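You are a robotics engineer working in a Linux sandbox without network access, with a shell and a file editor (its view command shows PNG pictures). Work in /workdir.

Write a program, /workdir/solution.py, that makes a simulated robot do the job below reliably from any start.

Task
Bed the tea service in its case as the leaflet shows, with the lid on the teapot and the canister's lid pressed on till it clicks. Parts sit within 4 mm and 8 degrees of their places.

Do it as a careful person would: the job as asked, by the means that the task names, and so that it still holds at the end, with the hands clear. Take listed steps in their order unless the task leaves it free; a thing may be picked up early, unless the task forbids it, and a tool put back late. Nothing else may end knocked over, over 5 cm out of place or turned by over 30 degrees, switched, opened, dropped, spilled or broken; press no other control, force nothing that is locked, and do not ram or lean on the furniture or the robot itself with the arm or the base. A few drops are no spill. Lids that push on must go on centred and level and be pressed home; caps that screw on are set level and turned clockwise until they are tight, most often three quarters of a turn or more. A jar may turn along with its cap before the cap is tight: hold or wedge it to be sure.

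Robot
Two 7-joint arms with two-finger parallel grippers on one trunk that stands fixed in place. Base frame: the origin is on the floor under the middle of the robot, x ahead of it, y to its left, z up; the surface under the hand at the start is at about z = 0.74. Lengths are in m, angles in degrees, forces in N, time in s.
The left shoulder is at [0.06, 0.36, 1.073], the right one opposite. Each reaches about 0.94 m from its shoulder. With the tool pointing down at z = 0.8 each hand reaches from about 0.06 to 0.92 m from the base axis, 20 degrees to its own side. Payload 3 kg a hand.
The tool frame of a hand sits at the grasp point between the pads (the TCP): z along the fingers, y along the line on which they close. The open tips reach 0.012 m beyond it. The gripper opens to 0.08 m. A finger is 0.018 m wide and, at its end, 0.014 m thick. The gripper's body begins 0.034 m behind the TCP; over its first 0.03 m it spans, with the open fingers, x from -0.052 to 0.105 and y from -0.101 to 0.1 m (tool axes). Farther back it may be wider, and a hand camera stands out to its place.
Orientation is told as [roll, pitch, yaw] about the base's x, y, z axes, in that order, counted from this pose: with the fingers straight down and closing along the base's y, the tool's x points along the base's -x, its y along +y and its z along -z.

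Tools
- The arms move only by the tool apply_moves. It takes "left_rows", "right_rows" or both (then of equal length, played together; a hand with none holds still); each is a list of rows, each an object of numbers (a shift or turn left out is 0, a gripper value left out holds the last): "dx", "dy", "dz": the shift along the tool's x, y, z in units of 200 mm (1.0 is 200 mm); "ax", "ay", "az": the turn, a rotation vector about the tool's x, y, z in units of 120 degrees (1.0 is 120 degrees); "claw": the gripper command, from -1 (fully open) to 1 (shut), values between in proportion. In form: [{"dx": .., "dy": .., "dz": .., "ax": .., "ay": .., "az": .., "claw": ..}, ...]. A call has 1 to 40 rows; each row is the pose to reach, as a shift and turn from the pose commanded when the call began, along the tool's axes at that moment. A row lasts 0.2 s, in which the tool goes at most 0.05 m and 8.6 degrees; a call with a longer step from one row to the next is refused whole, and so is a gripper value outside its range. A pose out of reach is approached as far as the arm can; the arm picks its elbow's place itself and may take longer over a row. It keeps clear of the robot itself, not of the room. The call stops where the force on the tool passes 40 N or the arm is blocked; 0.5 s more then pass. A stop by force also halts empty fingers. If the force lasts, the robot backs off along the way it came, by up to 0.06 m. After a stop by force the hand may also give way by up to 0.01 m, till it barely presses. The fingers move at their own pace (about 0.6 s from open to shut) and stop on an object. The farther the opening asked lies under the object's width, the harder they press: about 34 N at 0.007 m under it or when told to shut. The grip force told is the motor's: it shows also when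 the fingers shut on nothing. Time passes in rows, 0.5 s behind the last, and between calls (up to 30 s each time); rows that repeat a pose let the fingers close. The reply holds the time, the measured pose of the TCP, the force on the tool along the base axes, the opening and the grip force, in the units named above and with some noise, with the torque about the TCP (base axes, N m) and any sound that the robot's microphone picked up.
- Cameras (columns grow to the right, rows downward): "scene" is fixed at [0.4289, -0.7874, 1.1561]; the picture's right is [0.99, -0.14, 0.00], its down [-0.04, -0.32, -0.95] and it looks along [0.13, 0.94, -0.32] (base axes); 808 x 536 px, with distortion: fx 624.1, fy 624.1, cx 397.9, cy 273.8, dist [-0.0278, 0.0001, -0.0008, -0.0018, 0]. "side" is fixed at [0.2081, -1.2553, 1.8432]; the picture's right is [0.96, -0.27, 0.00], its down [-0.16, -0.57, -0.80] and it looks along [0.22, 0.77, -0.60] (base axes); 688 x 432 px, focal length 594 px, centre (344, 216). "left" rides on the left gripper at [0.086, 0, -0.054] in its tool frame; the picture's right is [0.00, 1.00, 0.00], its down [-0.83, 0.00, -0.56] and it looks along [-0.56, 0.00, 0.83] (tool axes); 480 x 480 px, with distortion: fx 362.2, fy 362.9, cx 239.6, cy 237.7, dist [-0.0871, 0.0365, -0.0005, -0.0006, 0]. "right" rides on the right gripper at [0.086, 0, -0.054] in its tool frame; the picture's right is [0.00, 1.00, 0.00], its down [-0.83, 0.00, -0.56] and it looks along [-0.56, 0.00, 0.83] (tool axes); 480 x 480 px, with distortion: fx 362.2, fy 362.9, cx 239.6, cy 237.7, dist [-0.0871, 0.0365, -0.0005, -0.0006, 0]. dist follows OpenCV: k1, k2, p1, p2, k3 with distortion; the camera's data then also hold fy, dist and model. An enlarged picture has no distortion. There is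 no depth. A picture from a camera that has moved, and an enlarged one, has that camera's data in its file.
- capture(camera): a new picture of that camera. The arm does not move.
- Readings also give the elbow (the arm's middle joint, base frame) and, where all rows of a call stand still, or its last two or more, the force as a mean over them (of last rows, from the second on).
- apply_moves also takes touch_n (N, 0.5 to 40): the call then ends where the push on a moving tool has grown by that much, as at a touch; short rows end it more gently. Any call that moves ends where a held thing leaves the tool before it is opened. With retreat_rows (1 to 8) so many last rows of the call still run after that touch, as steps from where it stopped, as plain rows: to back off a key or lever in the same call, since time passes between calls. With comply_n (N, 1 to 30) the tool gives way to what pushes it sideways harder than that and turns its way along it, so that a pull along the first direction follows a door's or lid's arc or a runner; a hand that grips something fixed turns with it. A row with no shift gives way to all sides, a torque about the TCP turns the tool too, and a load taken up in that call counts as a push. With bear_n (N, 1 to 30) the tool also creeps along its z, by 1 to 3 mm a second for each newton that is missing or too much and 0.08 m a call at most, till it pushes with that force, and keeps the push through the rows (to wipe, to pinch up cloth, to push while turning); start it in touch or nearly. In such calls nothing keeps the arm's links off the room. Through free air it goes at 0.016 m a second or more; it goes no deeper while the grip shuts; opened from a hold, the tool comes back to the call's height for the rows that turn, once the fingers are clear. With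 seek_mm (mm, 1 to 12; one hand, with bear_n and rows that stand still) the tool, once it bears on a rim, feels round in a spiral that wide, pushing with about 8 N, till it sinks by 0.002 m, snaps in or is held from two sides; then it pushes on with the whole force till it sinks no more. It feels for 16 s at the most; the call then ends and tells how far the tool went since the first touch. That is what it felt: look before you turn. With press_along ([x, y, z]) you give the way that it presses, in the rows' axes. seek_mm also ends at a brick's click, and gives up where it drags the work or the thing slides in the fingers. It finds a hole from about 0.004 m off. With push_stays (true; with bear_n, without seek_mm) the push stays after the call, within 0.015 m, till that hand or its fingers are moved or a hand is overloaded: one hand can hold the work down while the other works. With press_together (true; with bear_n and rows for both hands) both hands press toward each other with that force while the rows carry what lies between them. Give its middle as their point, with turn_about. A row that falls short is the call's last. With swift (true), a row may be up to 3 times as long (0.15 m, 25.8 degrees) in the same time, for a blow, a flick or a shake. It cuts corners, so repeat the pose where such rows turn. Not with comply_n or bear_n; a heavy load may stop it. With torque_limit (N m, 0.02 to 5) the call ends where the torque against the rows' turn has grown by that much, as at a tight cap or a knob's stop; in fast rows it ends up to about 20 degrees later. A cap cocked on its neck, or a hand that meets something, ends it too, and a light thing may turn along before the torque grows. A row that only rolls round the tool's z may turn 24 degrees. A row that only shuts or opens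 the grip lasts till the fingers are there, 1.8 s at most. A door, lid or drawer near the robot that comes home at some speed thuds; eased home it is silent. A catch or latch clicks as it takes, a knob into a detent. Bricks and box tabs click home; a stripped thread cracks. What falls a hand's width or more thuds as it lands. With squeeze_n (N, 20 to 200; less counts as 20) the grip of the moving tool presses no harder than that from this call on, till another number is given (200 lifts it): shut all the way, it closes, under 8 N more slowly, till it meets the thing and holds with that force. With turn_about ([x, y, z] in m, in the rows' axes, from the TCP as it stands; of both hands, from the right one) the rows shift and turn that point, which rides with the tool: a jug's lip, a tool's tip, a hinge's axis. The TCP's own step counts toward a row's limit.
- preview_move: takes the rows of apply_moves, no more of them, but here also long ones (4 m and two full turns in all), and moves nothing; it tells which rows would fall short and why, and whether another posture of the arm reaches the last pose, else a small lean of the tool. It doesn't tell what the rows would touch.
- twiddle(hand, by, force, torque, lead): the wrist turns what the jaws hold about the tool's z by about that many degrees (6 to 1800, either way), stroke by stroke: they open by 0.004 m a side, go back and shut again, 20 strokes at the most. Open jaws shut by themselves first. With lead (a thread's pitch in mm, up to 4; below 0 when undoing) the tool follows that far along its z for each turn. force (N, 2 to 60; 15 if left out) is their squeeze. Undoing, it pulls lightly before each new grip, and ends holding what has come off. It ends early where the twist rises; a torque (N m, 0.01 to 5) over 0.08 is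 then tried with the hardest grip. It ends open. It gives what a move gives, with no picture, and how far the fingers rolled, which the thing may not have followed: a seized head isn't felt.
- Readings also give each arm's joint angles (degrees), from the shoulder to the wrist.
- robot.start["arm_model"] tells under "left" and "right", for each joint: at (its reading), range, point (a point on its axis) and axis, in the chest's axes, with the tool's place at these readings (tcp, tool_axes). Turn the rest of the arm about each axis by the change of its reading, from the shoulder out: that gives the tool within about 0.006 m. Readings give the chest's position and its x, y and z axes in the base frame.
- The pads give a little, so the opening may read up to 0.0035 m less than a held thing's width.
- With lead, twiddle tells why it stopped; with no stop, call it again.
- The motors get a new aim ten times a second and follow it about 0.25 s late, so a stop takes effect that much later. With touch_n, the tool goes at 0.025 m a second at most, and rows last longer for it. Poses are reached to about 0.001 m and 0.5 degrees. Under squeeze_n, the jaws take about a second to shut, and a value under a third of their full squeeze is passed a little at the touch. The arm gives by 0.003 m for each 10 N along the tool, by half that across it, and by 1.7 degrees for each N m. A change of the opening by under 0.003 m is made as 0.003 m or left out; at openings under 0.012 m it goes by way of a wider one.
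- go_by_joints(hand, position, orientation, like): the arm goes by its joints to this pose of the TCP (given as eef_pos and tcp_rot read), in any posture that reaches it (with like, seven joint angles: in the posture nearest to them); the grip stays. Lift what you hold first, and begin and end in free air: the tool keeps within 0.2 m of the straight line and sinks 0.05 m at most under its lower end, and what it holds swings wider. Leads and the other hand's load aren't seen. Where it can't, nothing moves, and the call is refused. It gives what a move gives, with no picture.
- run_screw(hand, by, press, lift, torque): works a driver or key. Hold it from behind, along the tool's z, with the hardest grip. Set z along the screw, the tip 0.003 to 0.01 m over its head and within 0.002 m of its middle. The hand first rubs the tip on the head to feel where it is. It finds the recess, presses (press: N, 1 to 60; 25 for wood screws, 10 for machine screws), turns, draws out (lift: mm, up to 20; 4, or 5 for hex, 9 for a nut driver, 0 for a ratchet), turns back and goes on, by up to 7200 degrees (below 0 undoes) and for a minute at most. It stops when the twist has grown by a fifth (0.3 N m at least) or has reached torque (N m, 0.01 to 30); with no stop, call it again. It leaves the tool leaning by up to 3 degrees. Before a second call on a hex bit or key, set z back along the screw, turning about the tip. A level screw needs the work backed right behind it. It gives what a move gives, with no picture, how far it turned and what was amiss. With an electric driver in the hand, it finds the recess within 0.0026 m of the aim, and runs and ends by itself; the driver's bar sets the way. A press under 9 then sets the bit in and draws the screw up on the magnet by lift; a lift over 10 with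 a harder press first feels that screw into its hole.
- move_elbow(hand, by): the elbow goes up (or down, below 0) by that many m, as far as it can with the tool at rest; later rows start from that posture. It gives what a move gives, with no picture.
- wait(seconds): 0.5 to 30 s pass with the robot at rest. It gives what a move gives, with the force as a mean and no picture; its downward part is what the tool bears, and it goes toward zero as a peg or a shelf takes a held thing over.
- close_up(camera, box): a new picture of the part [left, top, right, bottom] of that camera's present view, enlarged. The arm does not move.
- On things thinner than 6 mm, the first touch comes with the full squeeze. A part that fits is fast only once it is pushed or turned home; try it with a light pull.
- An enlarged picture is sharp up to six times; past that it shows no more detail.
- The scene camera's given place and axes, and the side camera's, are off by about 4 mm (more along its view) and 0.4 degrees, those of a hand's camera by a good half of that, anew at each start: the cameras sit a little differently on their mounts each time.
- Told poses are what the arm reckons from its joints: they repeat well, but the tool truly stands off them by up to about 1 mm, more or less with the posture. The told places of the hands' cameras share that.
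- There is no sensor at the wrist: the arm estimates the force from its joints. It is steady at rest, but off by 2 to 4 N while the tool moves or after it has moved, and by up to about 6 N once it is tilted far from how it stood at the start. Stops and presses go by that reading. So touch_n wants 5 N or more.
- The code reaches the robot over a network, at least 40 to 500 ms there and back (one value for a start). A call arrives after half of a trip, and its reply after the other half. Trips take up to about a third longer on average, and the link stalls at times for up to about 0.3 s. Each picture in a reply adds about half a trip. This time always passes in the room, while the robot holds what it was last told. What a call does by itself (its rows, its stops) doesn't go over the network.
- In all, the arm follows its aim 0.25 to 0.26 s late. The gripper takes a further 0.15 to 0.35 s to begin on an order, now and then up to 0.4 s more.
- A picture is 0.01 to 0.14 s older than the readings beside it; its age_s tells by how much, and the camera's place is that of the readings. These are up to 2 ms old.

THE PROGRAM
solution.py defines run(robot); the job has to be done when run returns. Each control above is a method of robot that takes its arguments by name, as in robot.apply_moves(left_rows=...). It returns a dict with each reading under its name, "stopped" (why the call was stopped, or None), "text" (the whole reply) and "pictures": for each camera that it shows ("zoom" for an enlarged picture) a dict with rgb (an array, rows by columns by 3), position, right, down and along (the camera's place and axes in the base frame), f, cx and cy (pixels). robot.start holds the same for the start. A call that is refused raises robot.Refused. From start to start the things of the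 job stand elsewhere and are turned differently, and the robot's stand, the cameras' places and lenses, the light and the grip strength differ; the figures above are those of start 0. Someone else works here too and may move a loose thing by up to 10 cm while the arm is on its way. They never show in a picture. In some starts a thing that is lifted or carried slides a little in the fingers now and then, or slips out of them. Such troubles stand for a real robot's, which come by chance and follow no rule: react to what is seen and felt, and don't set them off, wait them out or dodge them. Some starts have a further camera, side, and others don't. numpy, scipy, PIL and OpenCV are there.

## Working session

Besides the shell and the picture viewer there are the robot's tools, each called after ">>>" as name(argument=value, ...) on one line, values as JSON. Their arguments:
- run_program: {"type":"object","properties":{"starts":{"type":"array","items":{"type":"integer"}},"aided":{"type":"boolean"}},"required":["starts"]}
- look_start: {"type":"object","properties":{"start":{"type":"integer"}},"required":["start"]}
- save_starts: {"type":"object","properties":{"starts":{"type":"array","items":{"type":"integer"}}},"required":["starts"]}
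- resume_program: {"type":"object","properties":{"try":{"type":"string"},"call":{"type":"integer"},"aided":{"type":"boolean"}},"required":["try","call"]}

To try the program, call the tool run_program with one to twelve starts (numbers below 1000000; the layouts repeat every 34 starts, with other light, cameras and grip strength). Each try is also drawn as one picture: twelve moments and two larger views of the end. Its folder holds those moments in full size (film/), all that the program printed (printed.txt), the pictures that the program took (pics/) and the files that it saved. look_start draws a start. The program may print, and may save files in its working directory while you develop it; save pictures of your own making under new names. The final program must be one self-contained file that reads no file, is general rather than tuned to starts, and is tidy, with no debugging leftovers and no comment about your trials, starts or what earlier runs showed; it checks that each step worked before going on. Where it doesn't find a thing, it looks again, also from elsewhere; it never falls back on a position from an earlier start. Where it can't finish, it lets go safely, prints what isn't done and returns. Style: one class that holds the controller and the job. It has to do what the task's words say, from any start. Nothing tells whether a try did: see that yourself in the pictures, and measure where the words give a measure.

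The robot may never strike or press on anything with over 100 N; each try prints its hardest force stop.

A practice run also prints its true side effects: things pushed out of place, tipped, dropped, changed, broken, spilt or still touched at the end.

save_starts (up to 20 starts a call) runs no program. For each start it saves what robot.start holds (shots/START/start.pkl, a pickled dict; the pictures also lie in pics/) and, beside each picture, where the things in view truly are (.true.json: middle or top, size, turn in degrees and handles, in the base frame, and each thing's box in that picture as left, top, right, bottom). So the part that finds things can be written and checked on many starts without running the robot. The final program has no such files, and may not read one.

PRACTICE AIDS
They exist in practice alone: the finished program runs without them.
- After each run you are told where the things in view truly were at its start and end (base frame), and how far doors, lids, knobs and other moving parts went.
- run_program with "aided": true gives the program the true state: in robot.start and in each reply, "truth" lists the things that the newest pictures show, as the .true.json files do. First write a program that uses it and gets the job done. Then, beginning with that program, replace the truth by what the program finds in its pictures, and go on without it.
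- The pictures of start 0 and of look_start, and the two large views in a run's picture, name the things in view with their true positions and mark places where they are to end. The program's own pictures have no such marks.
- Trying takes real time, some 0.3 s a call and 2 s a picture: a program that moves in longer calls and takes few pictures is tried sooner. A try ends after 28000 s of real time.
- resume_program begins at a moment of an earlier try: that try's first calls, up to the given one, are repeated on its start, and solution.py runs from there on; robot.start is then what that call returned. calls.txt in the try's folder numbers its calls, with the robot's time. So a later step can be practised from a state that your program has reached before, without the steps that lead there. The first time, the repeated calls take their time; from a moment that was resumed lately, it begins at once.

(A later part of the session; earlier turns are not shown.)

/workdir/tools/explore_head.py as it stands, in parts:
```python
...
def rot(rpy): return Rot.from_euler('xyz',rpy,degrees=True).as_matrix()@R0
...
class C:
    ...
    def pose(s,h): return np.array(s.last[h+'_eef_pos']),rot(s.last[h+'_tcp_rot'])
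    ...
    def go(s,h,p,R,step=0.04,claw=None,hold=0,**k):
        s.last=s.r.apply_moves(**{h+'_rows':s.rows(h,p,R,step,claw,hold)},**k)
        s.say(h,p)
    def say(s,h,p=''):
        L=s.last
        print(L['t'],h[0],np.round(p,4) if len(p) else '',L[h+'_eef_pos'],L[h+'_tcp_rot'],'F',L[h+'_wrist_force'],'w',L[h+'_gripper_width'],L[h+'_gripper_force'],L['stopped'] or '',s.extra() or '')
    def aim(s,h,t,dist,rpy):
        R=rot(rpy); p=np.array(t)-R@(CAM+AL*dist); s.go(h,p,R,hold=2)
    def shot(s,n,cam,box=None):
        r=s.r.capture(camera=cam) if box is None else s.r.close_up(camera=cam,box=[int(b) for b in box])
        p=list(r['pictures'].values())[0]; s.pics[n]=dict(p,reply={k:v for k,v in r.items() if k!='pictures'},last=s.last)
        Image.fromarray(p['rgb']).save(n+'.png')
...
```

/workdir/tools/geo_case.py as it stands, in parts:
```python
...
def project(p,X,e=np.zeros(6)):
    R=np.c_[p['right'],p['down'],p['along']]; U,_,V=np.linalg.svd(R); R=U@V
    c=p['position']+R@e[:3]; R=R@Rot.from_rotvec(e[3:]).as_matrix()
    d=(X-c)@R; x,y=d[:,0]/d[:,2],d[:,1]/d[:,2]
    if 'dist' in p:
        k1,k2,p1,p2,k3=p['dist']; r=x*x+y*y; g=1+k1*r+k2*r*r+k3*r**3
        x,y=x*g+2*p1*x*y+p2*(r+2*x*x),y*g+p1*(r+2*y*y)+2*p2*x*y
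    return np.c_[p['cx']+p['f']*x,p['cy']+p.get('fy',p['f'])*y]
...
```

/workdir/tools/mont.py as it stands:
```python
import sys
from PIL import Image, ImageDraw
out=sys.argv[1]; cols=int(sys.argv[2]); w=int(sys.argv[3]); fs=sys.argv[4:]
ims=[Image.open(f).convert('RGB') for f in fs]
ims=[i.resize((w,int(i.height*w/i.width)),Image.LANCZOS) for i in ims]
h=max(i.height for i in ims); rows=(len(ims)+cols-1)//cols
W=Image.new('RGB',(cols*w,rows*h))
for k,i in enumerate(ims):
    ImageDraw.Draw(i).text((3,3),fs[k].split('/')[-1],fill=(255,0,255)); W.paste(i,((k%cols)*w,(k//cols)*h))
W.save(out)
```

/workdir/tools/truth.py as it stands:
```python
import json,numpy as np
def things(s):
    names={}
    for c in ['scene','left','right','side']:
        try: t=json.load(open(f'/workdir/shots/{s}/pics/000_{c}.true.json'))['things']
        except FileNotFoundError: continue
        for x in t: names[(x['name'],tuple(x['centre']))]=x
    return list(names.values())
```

View /workdir/view/m.png

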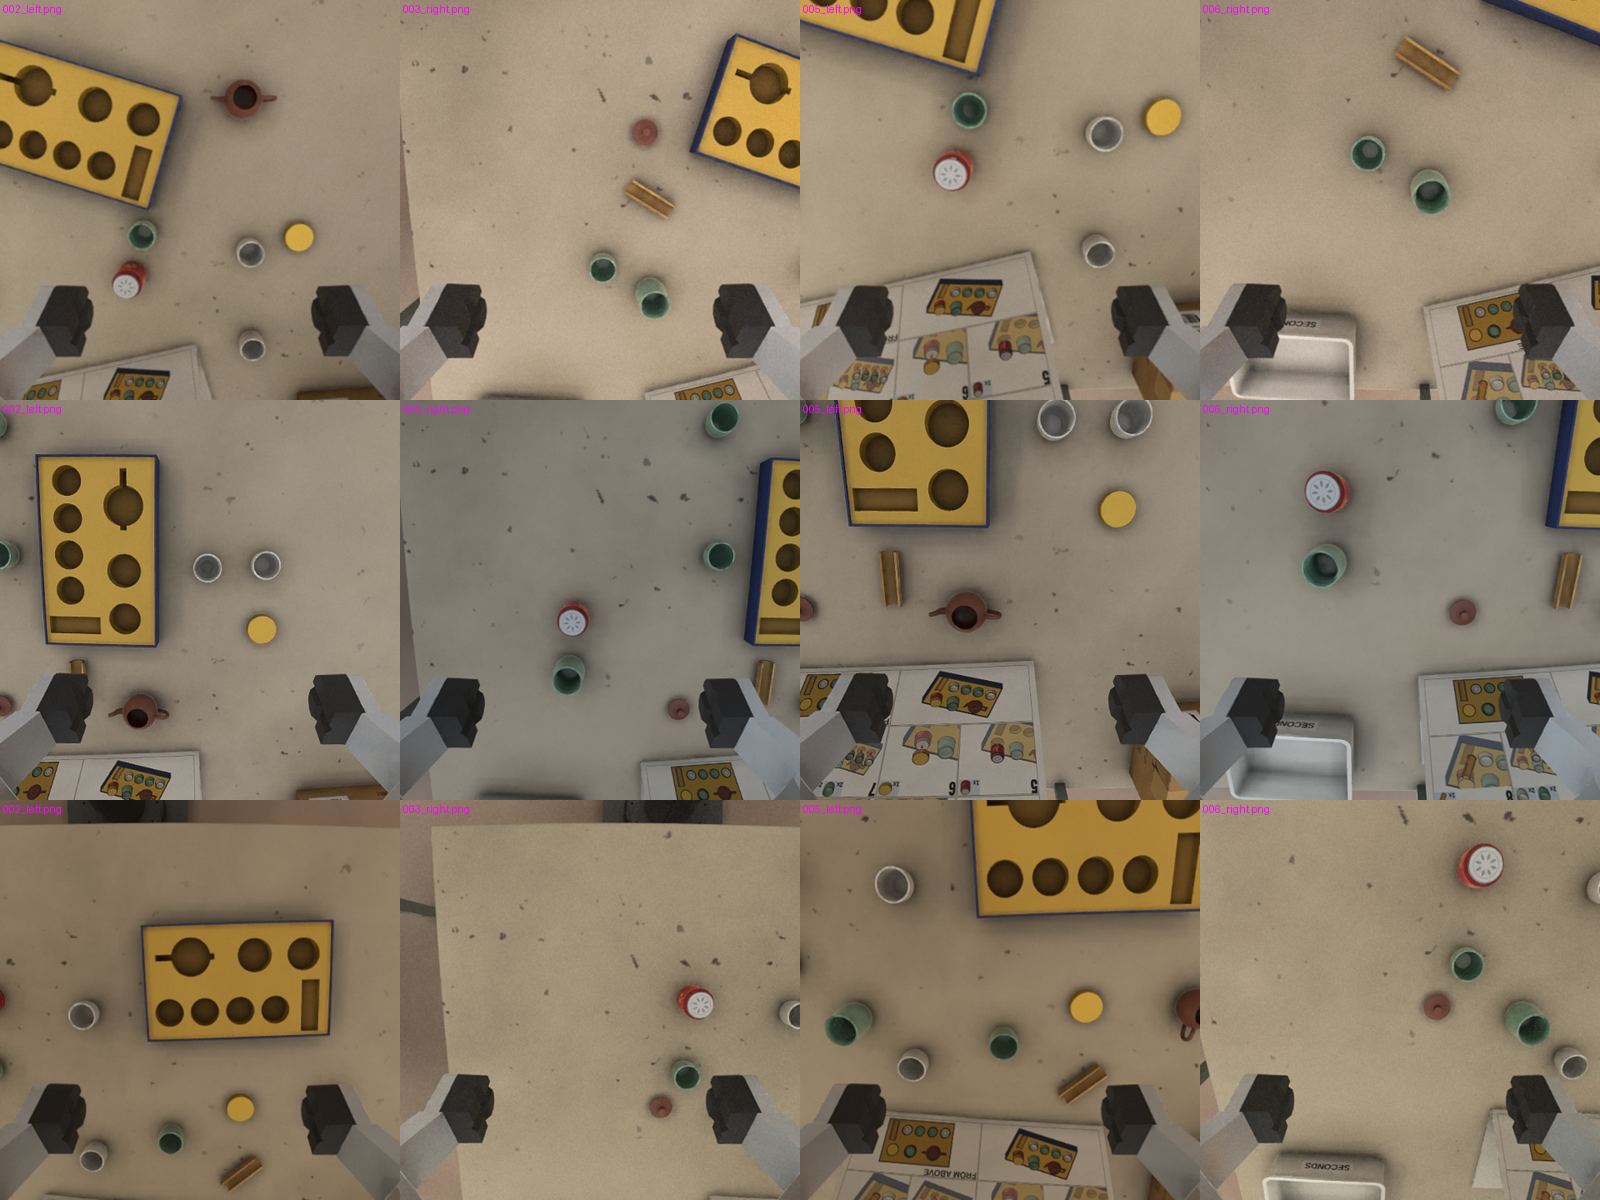

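```bash
cd /workdir; cat > tools/colours.py <<'EOF'
import sys; sys.path.insert(0,'tools')
from geo_case import project,pickle,np,cv2
from truth import things
import collections
D=collections.defaultdict(list)
def ring(r,z,n=24):
    a=np.linspace(0,2*np.pi,n,endpoint=False); return np.c_[r*np.cos(a),r*np.sin(a),np.full(n,z)]/1e3
for s in range(34):
    d=pickle.load(open(f'shots/{s}/start.pkl','rb'))
    for h in('left','right'):
        p=d['pictures'][h]; L=np.log(cv2.GaussianBlur(p['rgb'].astype(np.float32),(0,0),1)+4)
        F=np.dstack([L[...,0]-L[...,1],L[...,2]-L[...,1],L[...,1]])
        t=F[:300:3,::3].reshape(-1,3); ok=(t[:,1]>-.6)&(t[:,1]<.1); ref=np.median(t[ok],0); D['ref'].append(ref[None]); F=F-ref
        D['table'].append((t[ok]-ref)[::200])
        for x in things(s):
            a=np.radians(x['yaw']); R=np.array([[np.cos(a),-np.sin(a),0],[np.sin(a),np.cos(a),0],[0,0,1]]); c=np.r_[x['centre'][:2],.74]; n=x['name']
            v=p['position']-c; v[2]=0; v/=np.linalg.norm(v)
            def side(r,z): q=ring(r,z); q=q[q[:,:2]@v[:2]>.7*r/1e3]; return q
            S={}
            if n=='tasting cup': S={'cupin':ring(9,35),'cupout':side(20,18)}
            if n=='celadon pitcher': S={'pitin':ring(11,56),'pitout':side(24.5,28)}
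            if n=='sealed tea canister': S={'foil':ring(12,52),'red':side(24,25)}
            if n=='tea canister lid': S={'gold':ring(12,13)}
            if n=='clay teapot lid': S={'plid':ring(11,10)}
            if n=='clay teapot': S={'mouth':ring(8,42),'clay':side(27,27)}
            if n=='bamboo scoop': S={'bamboo':np.array([[i,j,12] for i in(-5,0,5) for j in range(-28,29,8)])/1e3@R.T}
            if n=='tea service case': S={'foam':np.array([[i,-5,30] for i in range(-120,80,10)])/1e3@R.T,'pocket':np.array([[i,j,30] for i,j in((-73,40),(24,40),(99,40),(-109,-45),(-54,-45),(1,-45),(56,-45))])/1e3@R.T}
            for k,q in S.items():
                u=project(p,q+c); ok=(u[:,0]>8)&(u[:,0]<472)&(u[:,1]>8)&(u[:,1]<325)
                if ok.sum()<3: continue
                f=F[u[ok,1].round().astype(int),u[ok,0].round().astype(int)]
                if k.startswith('cup'):
                    if k=='cupin': g='g' if np.median(f[:,0])<-.25 else 'w'
                    k=g+k
                D[k].append(np.median(f,0)[None])
for k,v in D.items():
    v=np.vstack(v); print(f'{k:8s}',len(v),*[np.round(np.percentile(v[:,i],[1,10,50,90,99]),2) for i in range(3)])
EOF
python3 tools/colours.py
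```

```text
ref      68 [-0.03  0.03  0.07  0.11  0.14] [-0.21 -0.2  -0.15 -0.09 -0.06] [4.71 4.8  4.92 5.06 5.14]
table    4698 [-0.32 -0.01  0.    0.01  0.33] [-0.44 -0.01 -0.    0.01  0.1 ] [-1.04 -0.33 -0.    0.07  0.16]
foam     39 [0.13 0.13 0.13 0.14 0.14] [-0.63 -0.61 -0.59 -0.57 -0.53] [-0.06  0.01  0.06  0.1   0.12]
pocket   34 [0.19 0.2  0.2  0.21 0.22] [-0.85 -0.5  -0.47 -0.45 -0.44] [-1.25 -1.07 -0.95 -0.84 -0.8 ]
mouth    26 [0.14 0.15 0.31 0.73 0.76] [-0.17 -0.14  0.02  0.07  0.08] [-2.59 -2.55 -1.87 -1.49 -1.4 ]
clay     28 [0.22 0.32 0.36 0.39 0.41] [-0.14 -0.11 -0.09 -0.07 -0.05] [-1.05 -1.05 -0.99 -0.92 -0.72]
gcupin   53 [-0.44 -0.41 -0.39 -0.38 -0.34] [-0.08 -0.08 -0.07 -0.06 -0.03] [-1.07 -1.   -0.91 -0.84 -0.79]
gcupout  56 [-0.24 -0.22 -0.17 -0.04 -0.01] [-0.08 -0.07 -0.05 -0.01  0.03] [-0.69 -0.51 -0.38 -0.2  -0.09]
wcupin   58 [-0.06 -0.06 -0.05 -0.05 -0.04] [0.06 0.07 0.08 0.08 0.08] [-0.69 -0.64 -0.58 -0.5  -0.4 ]
wcupout  66 [-0.23 -0.03 -0.01 -0.    0.01] [-0.06 -0.    0.02  0.04  0.06] [-0.5  -0.42 -0.27 -0.15  0.08]
red      35 [0.48 0.6  0.77 0.93 1.14] [-0.14 -0.12 -0.07  0.01  0.13] [-1.49 -1.33 -1.1  -0.85 -0.6 ]
gold     30 [0.11 0.12 0.12 0.15 0.17] [-0.7  -0.69 -0.66 -0.65 -0.64] [-0.2  -0.1   0.12  0.19  0.33]
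pitin    28 [-0.44 -0.42 -0.39 -0.28 -0.16] [-0.1  -0.09 -0.07 -0.01  0.05] [-1.1  -1.02 -0.91 -0.84 -0.77]
pitout   30 [-0.26 -0.25 -0.22 -0.15 -0.1 ] [-0.07 -0.07 -0.06 -0.04 -0.03] [-0.41 -0.36 -0.29 -0.22 -0.19]
foil     31 [-0.08 -0.08 -0.07 -0.07 -0.06] [0.12 0.12 0.13 0.14 0.14] [0.12 0.13 0.18 0.21 0.25]
bamboo   38 [0.17 0.17 0.19 0.2  0.21] [-0.41 -0.39 -0.33 -0.3  -0.3 ] [-0.78 -0.66 -0.56 -0.47 -0.35]
plid     31 [0.25 0.27 0.3  0.34 0.34] [-0.02 -0.01  0.01  0.02  0.03] [-0.8  -0.76 -0.65 -0.62 -0.54]
```

```bash
cd /workdir; cat tools/explore_head.py > solution.py; cat >> solution.py <<'EOF'
def Rz(a): return Rot.from_euler('z',a,degrees=True).as_matrix()
def claw(w): return float(np.clip(1-w/0.04,-1,1))
def run(robot):
    c=C(robot)
    case=np.array([0.4587,0.0797,0.74]); cy=73.
    J=[('pot','left',[0.4195,0.3355],-88+180,.057,.027,(-73,40,12),cy+180-360),
       ('plid','right',[0.471,-0.158],0,.0126,.0255,(-73,40,49),0),
       ('pitcher','right',[0.735,-0.142],0,.05,.042,(24,40,12),cy-90),
       ('can','left',[0.704,0.1555],0,.048,.042,(99,40,12),cy-90),
       ('clid','left',[0.6365,0.4355],0,.049,.0145,(99,40,54),cy-90),
       ('wcup','left',[0.657,0.3515],0,.0425,.034,(56,-45,12),cy-180),
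       ('gcup','right',[0.685,-0.223],0,.0425,.034,(-54,-45,12),cy),
       ('scoop','right',[0.576,-0.148],-31+90,.026,.020,(111,-40,23),cy-90+0)]
    def fine(h,p,R,n=2):
        for i in range(n): c.go(h,p,R,hold=1)
    for n,h,xy,yaw,w,gz,seat,pyaw in J:
        print('==',n)
        o='left' if h=='right' else 'right'
        if abs(c.pose(o)[0][1])<.45: c.go(o,[.4,.5 if o=='left' else -.5,1.0],rot([0,0,0]))
        R=rot([0,0,yaw]); g=np.r_[xy,.74+gz]
        c.go(h,g+[0,0,.08],R,claw=claw(w+.018),hold=1); c.shot(n+'_hover',h)
        c.go(h,g+[0,0,.03],R,step=.02)
        c.go(h,g,R,step=.01,touch_n=8); fine(h,g,R,1); c.shot(n+'_pre',h)
        c.last=robot.apply_moves(**{h+'_rows':[{'claw':1}]}); c.say(h)
        c.go(h,g+[0,0,.09],R,step=.02,hold=1); c.shot(n+'_held',h)
        t=case+Rz(cy)@np.array(seat)/1e3+[0,0,gz]; R=rot([0,0,pyaw])
        if n=='pot': c.go(h,[.45,.2,.86],rot([0,0,0]),step=.03)
        c.go(h,np.r_[t[:2],.74+gz+.09],R,step=.03,hold=1); c.shot(n+'_over',h)
        up=.026 if n not in('plid','clid','scoop') else .016
        c.go(h,t+[0,0,up],R,step=.02,hold=1); fine(h,t+[0,0,up],R,2); c.shot(n+'_near',h)
        c.go(h,t-[0,0,.004],R,step=.004,touch_n=6); c.shot(n+'_in',h)
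        if n=='clid':
            c.go(h,c.pose(h)[0]-[0,0,.014],R,step=.002,touch_n=28)
            c.last=robot.wait(seconds=.5); c.say(h); c.shot(n+'_pressed',h)
            c.go(h,c.pose(h)[0]+[0,0,.006],R)
        c.last=robot.apply_moves(**{h+'_rows':[{'claw':claw(w+.007)}]}); c.say(h)
        c.go(h,t+[0,0,.08],R,step=.02,hold=1); c.shot(n+'_after',h)
        print([(x['name'],x['centre'],x['yaw'],x['tilt'],x['foot_top_z']) for x in c.pics[n+'_after']['reply']['truth'] if np.linalg.norm(np.array(x['centre'][:2])-t[:2])<.02 or 'case' in x['name']])
    c.go('right',[.4,-.5,1.0],rot([0,0,0]))
    c.aim('left',[0.458,0.08,0.773],.3,[0,30,-17]); c.shot('final','left')
    for p in c.pics.values(): p['last']={k:v for k,v in p['last'].items() if k!='pictures'}
    pickle.dump(c.pics,open('pics.pkl','wb'))
EOF
```

```text
(no output)
```

>>> run_program(starts=[0], aided=true)

```text
start 0: the program ran to its end; ended at 267 s after 172 calls; force stops 0; side effects: none; picture: runs/007_start0/film.png
truly, at the start (base frame, m): tea service case middle [0.458, 0.08, 0.756], turned 73.0 degrees; clay teapot middle [0.419, 0.336, 0.762], turned -88.0 degrees; clay teapot lid middle [0.471, -0.158, 0.751], turned -59.0 degrees; celadon pitcher middle [0.735, -0.142, 0.768], turned 77.0 degrees; tasting cup middle [0.828, 0.361, 0.758], turned 142.0 degrees; tasting cup middle [0.628, 0.18, 0.758], turned 79.0 degrees; tasting cup middle [0.685, -0.223, 0.758], turned -157.0 degrees; tasting cup middle [0.657, 0.352, 0.758], turned -123.0 degrees; sealed tea canister middle [0.704, 0.156, 0.766], turned 38.0 degrees; bamboo scoop middle [0.576, -0.148, 0.748], turned -31.0 degrees; tea canister lid middle [0.636, 0.436, 0.746], turned -113.0 degrees
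truly, at the end (base frame, m): tea service case middle [0.459, 0.08, 0.756], turned 73.0 degrees; clay teapot middle [0.4, 0.022, 0.774], turned 70.0 degrees; clay teapot lid middle [0.391, -0.133, 0.751], turned -59.0 degrees; celadon pitcher middle [0.428, 0.115, 0.78], turned 60.0 degrees; tasting cup middle [0.828, 0.361, 0.758], turned 142.0 degrees; tasting cup middle [0.628, 0.18, 0.758], turned 79.0 degrees; tasting cup middle [0.486, 0.017, 0.77], turned -83.0 degrees; tasting cup middle [0.519, 0.121, 0.77], turned 130.0 degrees; sealed tea canister middle [0.451, 0.188, 0.778], turned 23.0 degrees; bamboo scoop middle [0.53, 0.176, 0.771], turned -107.0 degrees; tea canister lid middle [0.451, 0.188, 0.803], turned -124.0 degrees
ol changed by as much as was asked; the commanded pose now lies on the row's line, as far along as the tool got"]
227.2 r  [0.4854, 0.0151, 0.786] [0.0, -0.1, 73.1] F [0.0, 0.2, -0.5] w 0.0494 0.0  
229.3 r [0.4859 0.0149 0.866 ] [0.4857, 0.0148, 0.8662] [-0.2, 0.2, 73.1] F [0.3, 0.9, -1.2] w 0.0494 0.1  
[('tea service case', [0.458, 0.079, 0.756], 73.0, 0, [0.74, 0.773]), ('tasting cup', [0.486, 0.016, 0.77], -83.0, 0, [0.752, 0.787])]
== scoop
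232.1 r [ 0.576 -0.148  0.84 ] [0.5757, -0.1487, 0.8394] [0.1, -0.1, 58.9] F [0.5, 1.1, 0.5] w 0.0445 0.0  
234.1 r [ 0.576 -0.148  0.79 ] [0.5761, -0.1475, 0.7905] [0.1, -0.1, 58.9] F [0.6, 0.6, 0.2] w 0.0445 0.0  
236.2 r [ 0.576 -0.148  0.76 ] [0.5764, -0.1476, 0.7598] [0.1, -0.1, 58.9] F [0.6, -0.5, -0.7] w 0.0445 0.0  
237.4 r [ 0.576 -0.148  0.76 ] [0.5764, -0.1485, 0.7595] [-0.1, 0.4, 59.4] F [0.6, -0.3, -0.5] w 0.0445 0.0  
239.9 r  [0.5763, -0.1486, 0.7595] [-0.1, 0.4, 59.4] F [0.5, -0.4, -0.1] w 0.0251 34.4  
241.9 r [ 0.576 -0.148  0.85 ] [0.5753, -0.1477, 0.8501] [-0.1, -0.3, 58.9] F [1.5, 0.9, -0.8] w 0.0251 34.5  
245.9 r [0.5294 0.1742 0.85  ] [0.5298, 0.174, 0.85] [-0.1, 0.0, -16.7] F [0.7, -1.0, -0.4] w 0.0251 34.1  
248.2 r [0.5294 0.1742 0.799 ] [0.5289, 0.1736, 0.7982] [-0.1, 0.0, -17.2] F [0.9, -0.5, 0.1] w 0.0251 34.1  
249.4 r [0.5294 0.1742 0.799 ] [0.5305, 0.1749, 0.7994] [-0.1, 0.0, -17.2] F [0.2, -0.6, -0.5] w 0.0251 33.8  
250.6 r [0.5294 0.1742 0.799 ] [0.5291, 0.1741, 0.7987] [-0.1, 0.0, -17.2] F [0.5, -0.8, -0.5] w 0.0251 33.9  
253.2 r [0.5294 0.1742 0.779 ] [0.529, 0.1741, 0.7825] [0.3, 0.1, -16.7] F [0.9, 0.0, -0.1] w 0.0251 33.9 stopped in row 5 (right hand): the force on the tool changed by as much as was asked; the commanded pose now lies on the row's line, as far along as the tool got ["stopped in row 5 (right hand): the force on the tool changed by as much as was asked; the commanded pose now lies on the row's line, as far along as the tool got"]
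255.2 r  [0.5291, 0.1741, 0.7826] [0.3, 0.1, -16.7] F [1.3, 0.0, -0.6] w 0.0331 0.1  
257.2 r [0.5294 0.1742 0.863 ] [0.5292, 0.1742, 0.8627] [-0.1, 0.0, -17.2] F [0.4, 0.2, -0.5] w 0.0331 0.2  
[('tea service case', [0.459, 0.08, 0.756], 73.0, 0, [0.74, 0.773]), ('bamboo scoop', [0.53, 0.176, 0.771], -107.0, 0, [0.763, 0.779])]
262.3 r [ 0.4 -0.5  1. ] [0.4, -0.5005, 0.9998] [0.1, -0.2, -0.1] F [1.2, 0.3, 0.2] w 0.0331 0.2  
265.9 l [0.4823 0.0726 0.9824] [0.4816, 0.0723, 0.9821] [0.0, 30.0, -17.2] F [0.1, -0.8, 0.2] w 0.0498 0.0
```

```bash
cd /workdir; cat runs/007_start0/printed.txt | sed 's/  */ /g; s/, /,/g' | cut -c1-330 | head -70
```

```text
== pot
3.1 r [ 0.4 -0.5 1. ] [0.4,-0.5006,0.9995] [0.2,-0.2,0.1] F [0.9,1.5,-0.6] w 0.08 0.0 
6.5 l [0.4195 0.3355 0.847 ] [0.4191,0.3354,0.8467] [0.1,-0.1,92.0] F [-0.6,-1.0,0.3] w 0.075 0.0 
8.6 l [0.4195 0.3355 0.797 ] [0.4204,0.3352,0.7972] [0.1,-0.1,91.8] F [-0.6,-1.2,1.9] w 0.075 0.1 
10.7 l [0.4195 0.3355 0.767 ] [0.4194,0.336,0.767] [-0.3,0.0,92.0] F [0.9,-0.5,0.6] w 0.075 0.1 
11.9 l [0.4195 0.3355 0.767 ] [0.4193,0.3349,0.7672] [-0.3,0.0,91.9] F [1.3,-0.5,0.6] w 0.075 0.1 
14.6 l [0.4193,0.3351,0.7671] [0.2,-0.1,92.0] F [0.6,0.0,1.0] w 0.0562 34.2 
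16.6 l [0.4195 0.3355 0.857 ] [0.4196,0.3357,0.857] [0.0,0.0,92.0] F [0.2,-0.3,0.2] w 0.0562 34.3 
20.4 l [0.45 0.2 0.86] [0.4504,0.2001,0.8603] [-0.2,0.1,0.5] F [-1.3,0.4,-0.2] w 0.0562 33.7 
24.4 l [0.3991 0.0216 0.857 ] [0.3979,0.0224,0.8575] [0.3,-0.1,-107.3] F [-0.5,0.0,-0.4] w 0.0562 33.9 
26.6 l [0.3991 0.0216 0.805 ] [0.3989,0.0215,0.8046] [0.2,0.0,-107.2] F [0.7,-2.0,-1.1] w 0.0562 33.7 
27.8 l [0.3991 0.0216 0.805 ] [0.3992,0.0214,0.8057] [-0.3,-0.1,-106.7] F [-0.8,-1.2,-1.4] w 0.0562 34.1 
29.0 l [0.3991 0.0216 0.805 ] [0.3992,0.0218,0.8049] [0.2,0.0,-107.2] F [-0.9,-0.9,-0.8] w 0.0562 34.3 
32.1 l [0.3991 0.0216 0.775 ] [0.3992,0.0219,0.782] [0.1,0.0,-107.2] F [-2.1,-0.5,0.4] w 0.0562 34.2 stopped in row 8 (left hand): the force on the tool changed by as much as was asked; the commanded pose now lies on the row's line,as far along as the tool got ["stopped in row 8 (left hand): the force on the tool changed by as m
34.4 l [0.399,0.0219,0.782] [0.0,0.0,-107.2] F [-1.2,0.4,-0.1] w 0.0642 0.0 
36.2 l [0.3991 0.0216 0.859 ] [0.3995,0.0213,0.8588] [0.0,0.0,-106.8] F [-0.5,0.8,0.6] w 0.0642 0.1 
[('tea service case',[0.458,0.079,0.756],73.0,0,[0.74,0.773]),('clay teapot',[0.399,0.021,0.774],70.0,0,[0.752,0.795])]
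== plid
41.4 l [0.4 0.5 1. ] [0.4001,0.4986,1.0017] [0.3,0.0,0.0] F [-1.2,-0.7,0.7] w 0.0642 0.0 
44.5 r [ 0.471 -0.158 0.8455] [0.4708,-0.1575,0.8457] [-0.3,0.1,-0.1] F [0.8,-0.3,0.1] w 0.0306 0.0 
46.5 r [ 0.471 -0.158 0.7955] [0.4719,-0.1582,0.7958] [0.3,0.0,-0.1] F [1.0,-0.1,-0.5] w 0.0306 0.1 
48.5 r [ 0.471 -0.158 0.7655] [0.4705,-0.1578,0.765] [0.3,0.0,0.3] F [0.6,-0.3,1.2] w 0.0306 0.1 
49.7 r [ 0.471 -0.158 0.7655] [0.4711,-0.1582,0.7658] [-0.2,0.1,-0.2] F [0.4,0.3,0.9] w 0.0306 0.0 
51.8 r [0.4712,-0.1581,0.7658] [-0.2,0.1,-0.2] F [0.3,0.4,0.9] w 0.0 26.8 
53.8 r [ 0.471 -0.158 0.8555] [0.4705,-0.1582,0.8555] [-0.1,-0.1,-0.1] F [-0.5,-0.2,-0.9] w 0.0 26.4 
56.9 r [0.3991 0.0216 0.8555] [0.3983,0.0217,0.8546] [0.1,-0.2,0.3] F [0.2,0.1,-0.4] w 0.0 26.6 
58.9 r [0.3991 0.0216 0.8305] [0.3988,0.0216,0.8312] [0.1,-0.1,-0.3] F [0.3,0.5,0.8] w 0.0 26.8 
60.1 r [0.3991 0.0216 0.8305] [0.3997,0.0214,0.8302] [-0.4,0.0,0.2] F [0.3,0.1,0.9] w 0.0 26.5 
61.3 r [0.3991 0.0216 0.8305] [0.399,0.0214,0.8303] [0.2,0.4,0.2] F [0.8,0.3,1.1] w 0.0 26.1 
63.8 r [0.3991 0.0216 0.8105] [0.3986,0.0218,0.8107] [0.1,-0.1,-0.3] F [0.2,0.4,0.4] w 0.0 26.4 
65.8 r [0.3988,0.0217,0.8108] [0.1,-0.1,-0.3] F [0.2,0.6,0.5] w 0.0199 0.0 
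67.8 r [0.3991 0.0216 0.8945] [0.3997,0.0219,0.8942] [-0.1,-0.2,0.1] F [0.0,1.2,-0.7] w 0.0199 0.0 
[('tea service case',[0.458,0.079,0.756],73.0,0,[0.74,0.773]),('clay teapot',[0.399,0.021,0.774],70.0,0,[0.752,0.795])]
== pitcher
71.4 r [ 0.735 -0.142 0.862] [0.7341,-0.1429,0.8612] [-0.2,0.2,-0.1] F [0.2,-0.1,-0.4] w 0.0678 0.1 
73.5 r [ 0.735 -0.142 0.812] [0.7359,-0.1414,0.8133] [0.3,-0.1,-0.1] F [1.2,0.8,0.8] w 0.0678 0.1 
75.7 r [ 0.735 -0.142 0.782] [0.7348,-0.1412,0.7816] [-0.1,0.1,0.2] F [0.3,0.8,0.0] w 0.0678 0.0 
76.9 r [ 0.735 -0.142 0.782] [0.7344,-0.1421,0.7813] [-0.1,0.1,0.2] F [0.6,0.6,0.3] w 0.0678 0.1 
79.3 r [0.7344,-0.1421,0.7813] [-0.1,0.1,0.3] F [0.6,0.6,0.4] w 0.0469 33.8 
81.3 r [ 0.735 -0.142 0.872] [0.7347,-0.1425,0.8723] [0.0,-0.2,-0.3] F [0.8,-0.6,-0.9] w 0.0469 34.2 
86.0 r [0.4275 0.1143 0.872 ] [0.4279,0.1144,0.8724] [0.1,-0.2,-17.0] F [0.0,0.6,-1.1] w 0.0469 33.9 
88.2 r [0.4275 0.1143 0.82 ] [0.4276,0.1147,0.82] [0.0,0.2,-17.1] F [0.1,-1.0,-1.3] w 0.0469 33.4 
89.4 r [0.4275 0.1143 0.82 ] [0.4272,0.1133,0.8199] [0.0,0.2,-17.1] F [0.1,-0.5,-1.2] w 0.0469 33.9 
90.6 r [0.4275 0.1143 0.82 ] [0.4274,0.1147,0.8206] [0.0,-0.1,-16.7] F [0.6,-0.1,-0.3] w 0.0469 33.9 
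93.9 r [0.4275 0.1143 0.79 ] [0.4274,0.1144,0.7933] [0.0,-0.2,-17.2] F [0.0,1.1,1.8] w 0.0469 33.9 stopped in row 8 (right hand): the force on the tool changed by as much as was asked; the commanded pose now lies on the row's line,as far along as the tool got ["stopped in row 8 (right hand): the force on the tool changed by as m
95.9 r [0.4274,0.1144,0.7933] [0.0,-0.1,-17.2] F [0.0,1.3,1.4] w 0.057 0.0 
97.9 r [0.4275 0.1143 0.874 ] [0.4272,0.1146,0.8743] [0.0,-0.2,-16.8] F [1.0,-0.5,0.1] w 0.057 0.1 
[('tea service case',[0.458,0.079,0.756],73.0,0,[0.74,0.773]),('celadon pitcher',[0.428,0.114,0.78],60.0,0,[0.752,0.808])]
== can
102.7 r [ 0.4 -0.5 1. ] [0.3998,-0.5002,0.9993] [0.0,0.0,-0.1] F [0.8,1.4,0.5] w 0.057 0.0 
106.9 l [0.704 0.1555 0.862 ] [0.7037,0.1572,0.862] [0.1,0.0,0.0] F [-1.2,-0.1,0.2] w 0.0642 0.1 
109.0 l [0.704 0.1555 0.812 ] [0.7034,0.1546,0.813] [0.1,0.0,0.0] F [-0.5,-0.5,-0.2] w 0.0642 0.1 
111.0 l [0.704 0.1555 0.782 ] [0.7044,0.1562,0.7813] [-0.3,0.1,0.0] F [0.9,-0.7,1.3] w 0.0642 0.1 
112.2 l [0.704 0.1555 0.782 ] [0.704,0.1551,0.7826] [0.2,0.1,0.0] F [0.1,-0.8,1.4] w 0.0642 0.1 
114.8 l [0.704,0.1551,0.7824] [0.2,0.1,0.0] F [0.1,-1.0,1.4] w 0.0467 34.0 
116.8 l [0.704 0.1555 0.872 ] [0.7033,0.1559,0.8719] [0.0,-0.2,0.0] F [-1.0,-0.2,-0.2] w 0.0467 33.8 
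121.0 l [0.4494 0.1861 0.872 ] [0.4495,0.1852,0.8717] [-0.2,-0.2,-16.8] F [-0.4,0.0,-0.2] w 0.0467 33.5 
123.2 l [0.4494 0.1861 0.82 ] [0.4496,0.1861,0.8205] [-0.1,0.1,-17.1] F [-0.3,0.2,0.1] w 0.0467 34.1 
124.4 l [0.4494 0.1861 0.82 ] [0.4496,0.1862,0.8203] [0.0,0.1,-17.1] F [-0.3,0.1,0.0] w 0.0467 34.5 
125.6 l [0.4494 0.1861 0.82 ] [0.4497,0.1863,0.8189] [0.0,0.1,-17.1] F [-0.4,0.1,0.6] w 0.0467 33.7 
128.8 l [0.4494 0.1861 0.79 ] [0.449,0.1856,0.7948] [0.0,0.1,-17.1] F [-1.1,-0.1,0.3] w 0.0467 33.7 stopped in row 8 (left hand): the force on the tool changed by as much as was asked; the commanded pose now lies on the row's line,as far along as the tool got ["stopped in row 8 (left hand): the force on the tool changed by as mu
131.1 l [0.4491,0.1857,0.7948] [-0.1,0.1,-17.1] F [-1.1,-0.1,0.2] w 0.0547 0.1 
132.9 l [0.4494 0.1861 0.874 ] [0.4488,0.1853,0.8738] [0.4,-0.1,-17.1] F [-0.8,-1.1,0.0] w 0.0547 0.1 
[('tea service case',[0.458,0.079,0.756],73.0,0,[0.74,0.773]),('sealed tea canister',[0.449,0.186,0.778],21.0,0,[0.752,0.804])]
== clid
136.1 l [0.6365 0.4355 0.8345] [0.6351,0.4373,0.8343] [-0.3,-0.2,0.1] F [-1.4,-0.6,-0.5] w 0.0669 0.0 
138.2 l [0.6365 0.4355 0.7845] [0.6363,0.4355,0.7842] [-0.2,0.3,0.1] F [-0.8,-0.9,0.2] w 0.0669 0.1 
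140.2 l [0.6365 0.4355 0.7545] [0.6366,0.4349,0.7548] [0.3,-0.3,0.1] F [0.9,1.0,-0.3] w 0.0669 0.1 
141.4 l [0.6365 0.4355 0.7545] [0.6368,0.4363,0.7541] [-0.2,0.3,0.2] F [0.9,0.8,-0.5] w 0.0669 0.0 
144.0 l [0.6369,0.4362,0.7542] [-0.2,0.3,0.1] F [1.0,0.7,-0.5] w 0.0477 34.2 
```

```bash
cd /workdir; cat runs/007_start0/printed.txt | sed 's/  */ /g; s/, /,/g; s/\["stopped.*got"//; s/the force on the tool changed.*got//' | cut -c1-260 | sed -n '71,84p'; cd runs/007_start0; python3 ../../tools/mont.py ../../view/m.png 5 380 pot_{hover,pre,held,near,after}.png plid_{hover,pre}.png pitcher_{pre,near,after}.png can_near.png clid_{hover,near,pressed,after}.png wcup_{near,after}.png scoop_{near,after}.png final.png
```

```text
146.1 l [0.6365 0.4355 0.8445] [0.6355,0.4348,0.8447] [0.3,0.0,0.1] F [0.3,0.7,-0.7] w 0.0477 33.5 
149.9 l [0.4494 0.1861 0.8445] [0.4489,0.1868,0.8439] [0.0,0.0,-17.3] F [-0.3,-0.2,1.0] w 0.0477 33.8 
151.8 l [0.4494 0.1861 0.8245] [0.4497,0.186,0.8246] [0.0,-0.1,-16.7] F [0.5,-0.1,0.1] w 0.0477 34.3 
153.0 l [0.4494 0.1861 0.8245] [0.4497,0.186,0.8247] [0.0,-0.1,-17.3] F [0.1,-0.2,0.5] w 0.0477 33.4 
154.2 l [0.4494 0.1861 0.8245] [0.4493,0.1863,0.8245] [0.0,-0.1,-16.8] F [-0.2,-0.9,0.0] w 0.0477 33.9 
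156.9 l [0.4494 0.1861 0.8045] [0.4496,0.1858,0.8111] [0.0,0.0,-17.2] F [-1.2,-1.3,-0.1] w 0.0477 33.7 stopped in row 6 (left hand): "]
159.9 l [0.4496 0.1858 0.7971] [0.4507,0.1855,0.8055] [0.1,-0.2,-17.0] F [-1.5,2.4,22.8] w 0.0473 33.3 
161.2 l [0.4508,0.1854,0.8055] [0.0,-0.2,-16.9] F [-1.0,1.8,22.4] w 0.0473 32.9 
162.9 l [0.4508 0.1854 0.8115] [0.4502,0.1858,0.8057] [-0.1,-0.2,-17.0] F [1.4,-0.1,5.9] w 0.0473 33.6 
164.7 l [0.45,0.186,0.8056] [-0.1,-0.2,-17.0] F [0.6,0.6,0.6] w 0.0564 0.1 
166.7 l [0.4494 0.1861 0.8885] [0.449,0.186,0.8865] [-0.1,0.3,-17.0] F [-1.9,1.0,0.0] w 0.0564 0.0 
[('tea service case',[0.458,0.079,0.756],73.0,0,[0.74,0.773]),('sealed tea canister',[0.45,0.187,0.778],23.0,0,[0.752,0.804]),('tea canister lid',[0.45,0.187,0.803],-125.0,0,[0.796,0.809])]
== wcup
169.8 l [0.657 0.3515 0.854 ] [0.657,0.3521,0.8537] [0.1,0.2,0.0] F [-0.4,-0.9,0.7] w 0.0604 0.0 
```

View /workdir/view/m.png

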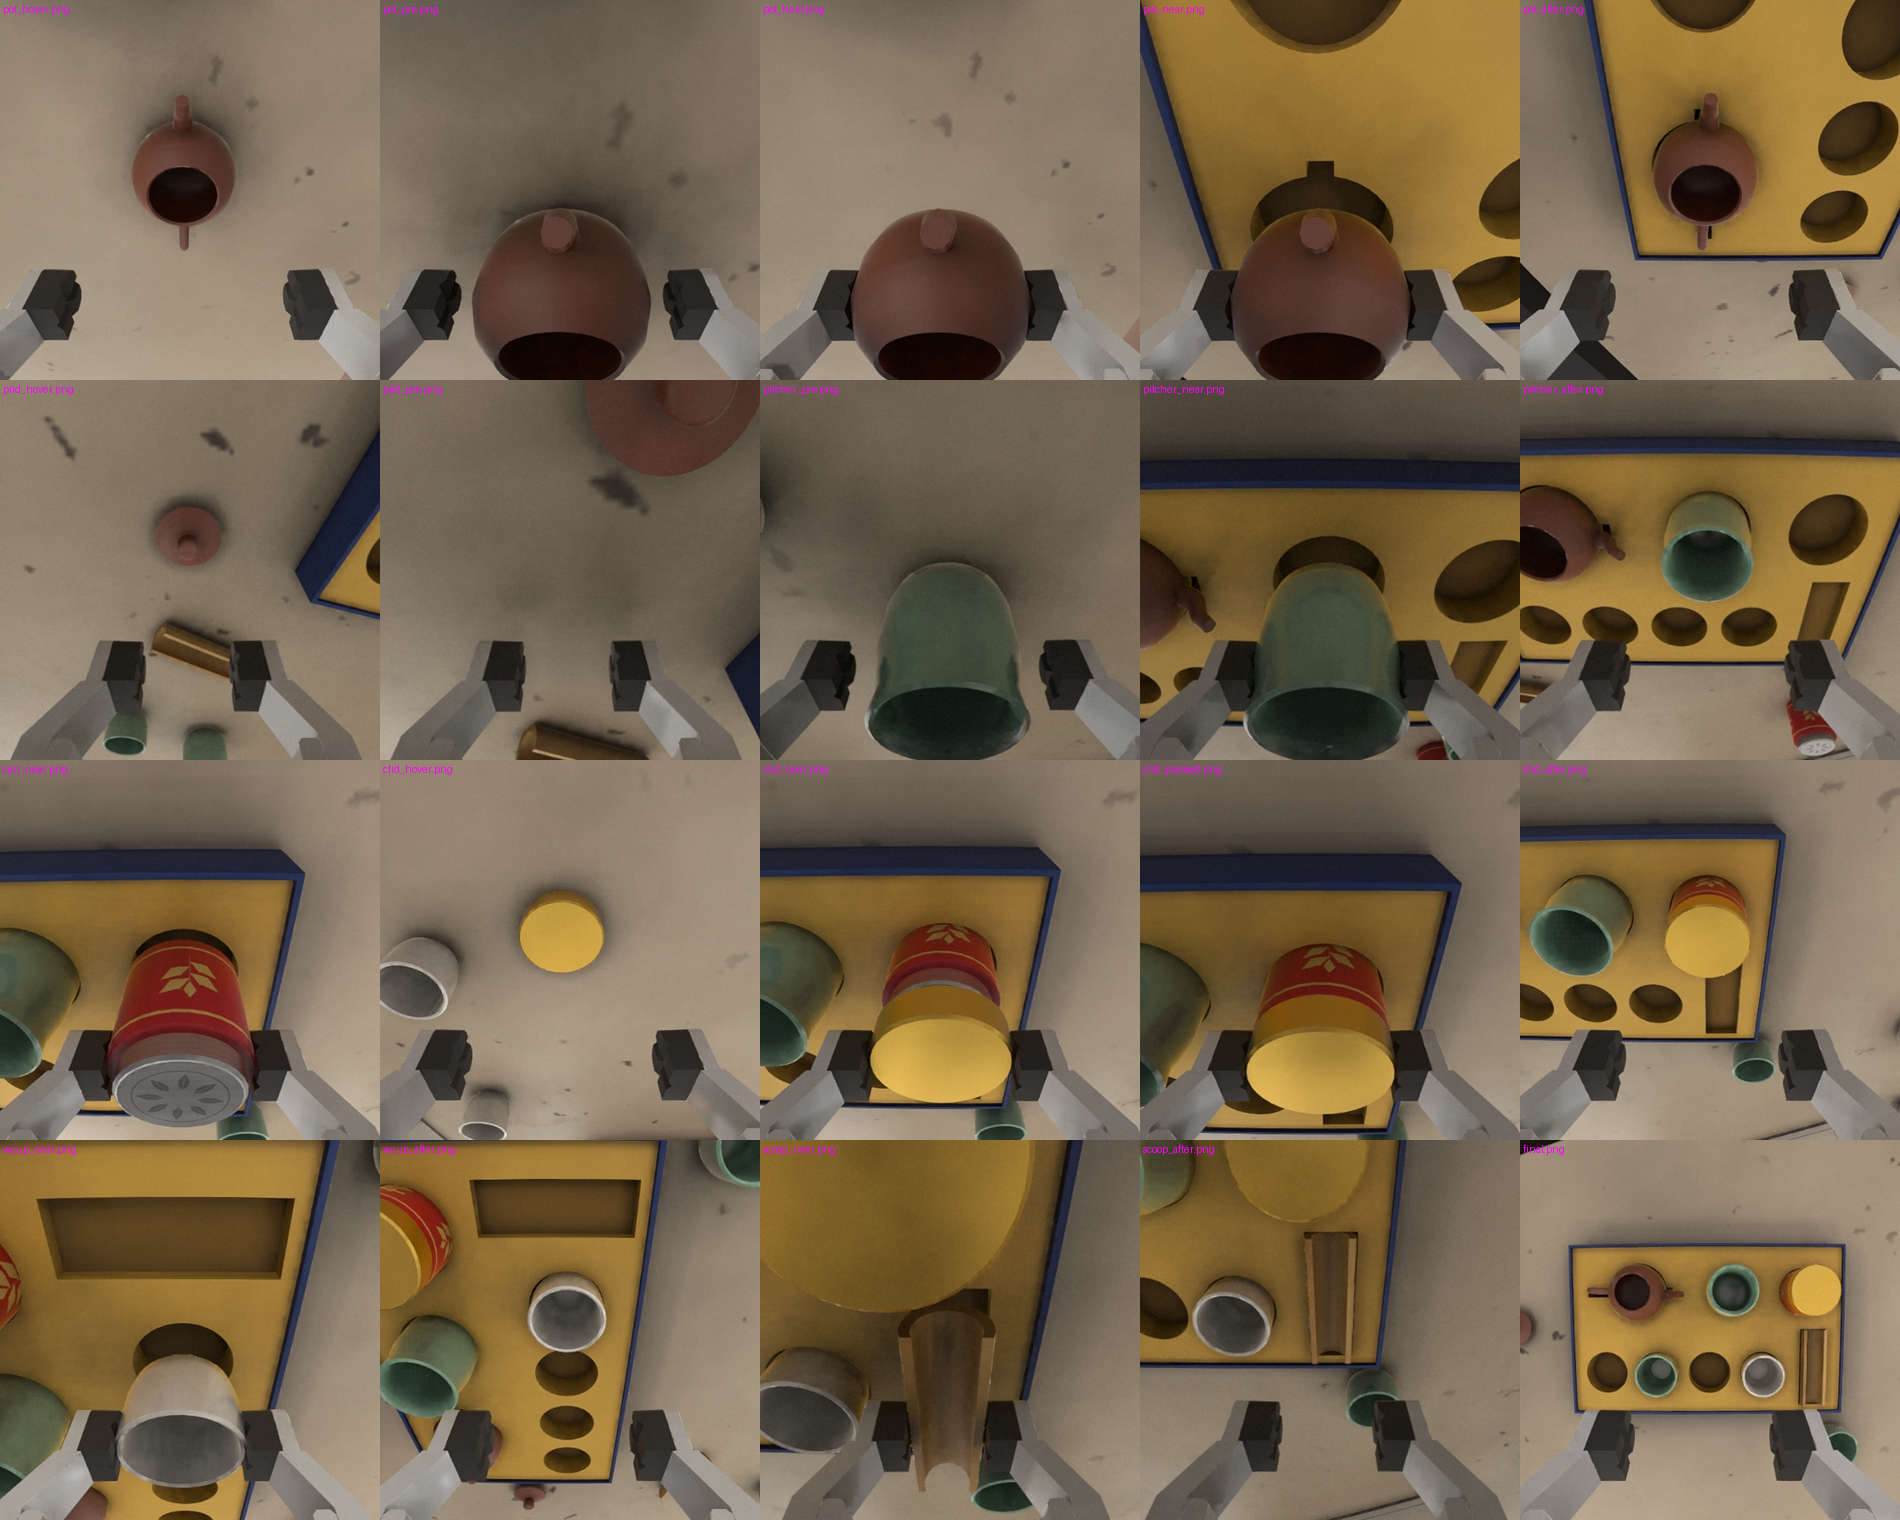

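```bash
cd /workdir; grep -E " 15[4-9]\.[0-9] s| 16[0-4]\.[0-9] s" runs/007_start0/calls.txt; cat tools/explore_head.py > solution.py; cat >> solution.py <<'EOF'
def claw(w): return float(np.clip(1-w/0.04,-1,1))
def run(robot):
    c=C(robot); h='left'
    c.extra=lambda:[l for l in c.last['text'].split('\n') if not l.startswith(('left_','right_','chest','t:','left joints','right joints','stopped'))]
    def tr(): print([(x['name'],x['centre'],x['tilt'],x['foot_top_z']) for x in c.last['truth'] if 'canister' in x['name']])
    p,R=c.pose(h); c.say(h)
    c.last=robot.apply_moves(left_rows=[{'claw':claw(.058)}]); c.say(h); tr()
    c.go(h,p+[0,0,.03],R); c.go(h,p+[0,0,.03],R,claw=1,hold=3); c.shot('a',h); tr()
    c.go(h,p+[0,0,.004],R,step=.003,touch_n=6); tr()
    for f in (10,15,20,25,30):
        c.last=robot.apply_moves(left_rows=[{}]*12,bear_n=f); c.say(h); tr()
    print(c.last.keys())
    c.go(h,c.pose(h)[0]+[0,0,.07],R); c.shot('b',h); tr()
EOF
```

```text
98 154.2 s apply_moves
99 154.6 s capture
100 156.9 s apply_moves
101 157.2 s capture
102 159.9 s apply_moves
103 161.2 s wait
104 161.6 s capture
105 162.9 s apply_moves
106 164.7 s apply_moves
```

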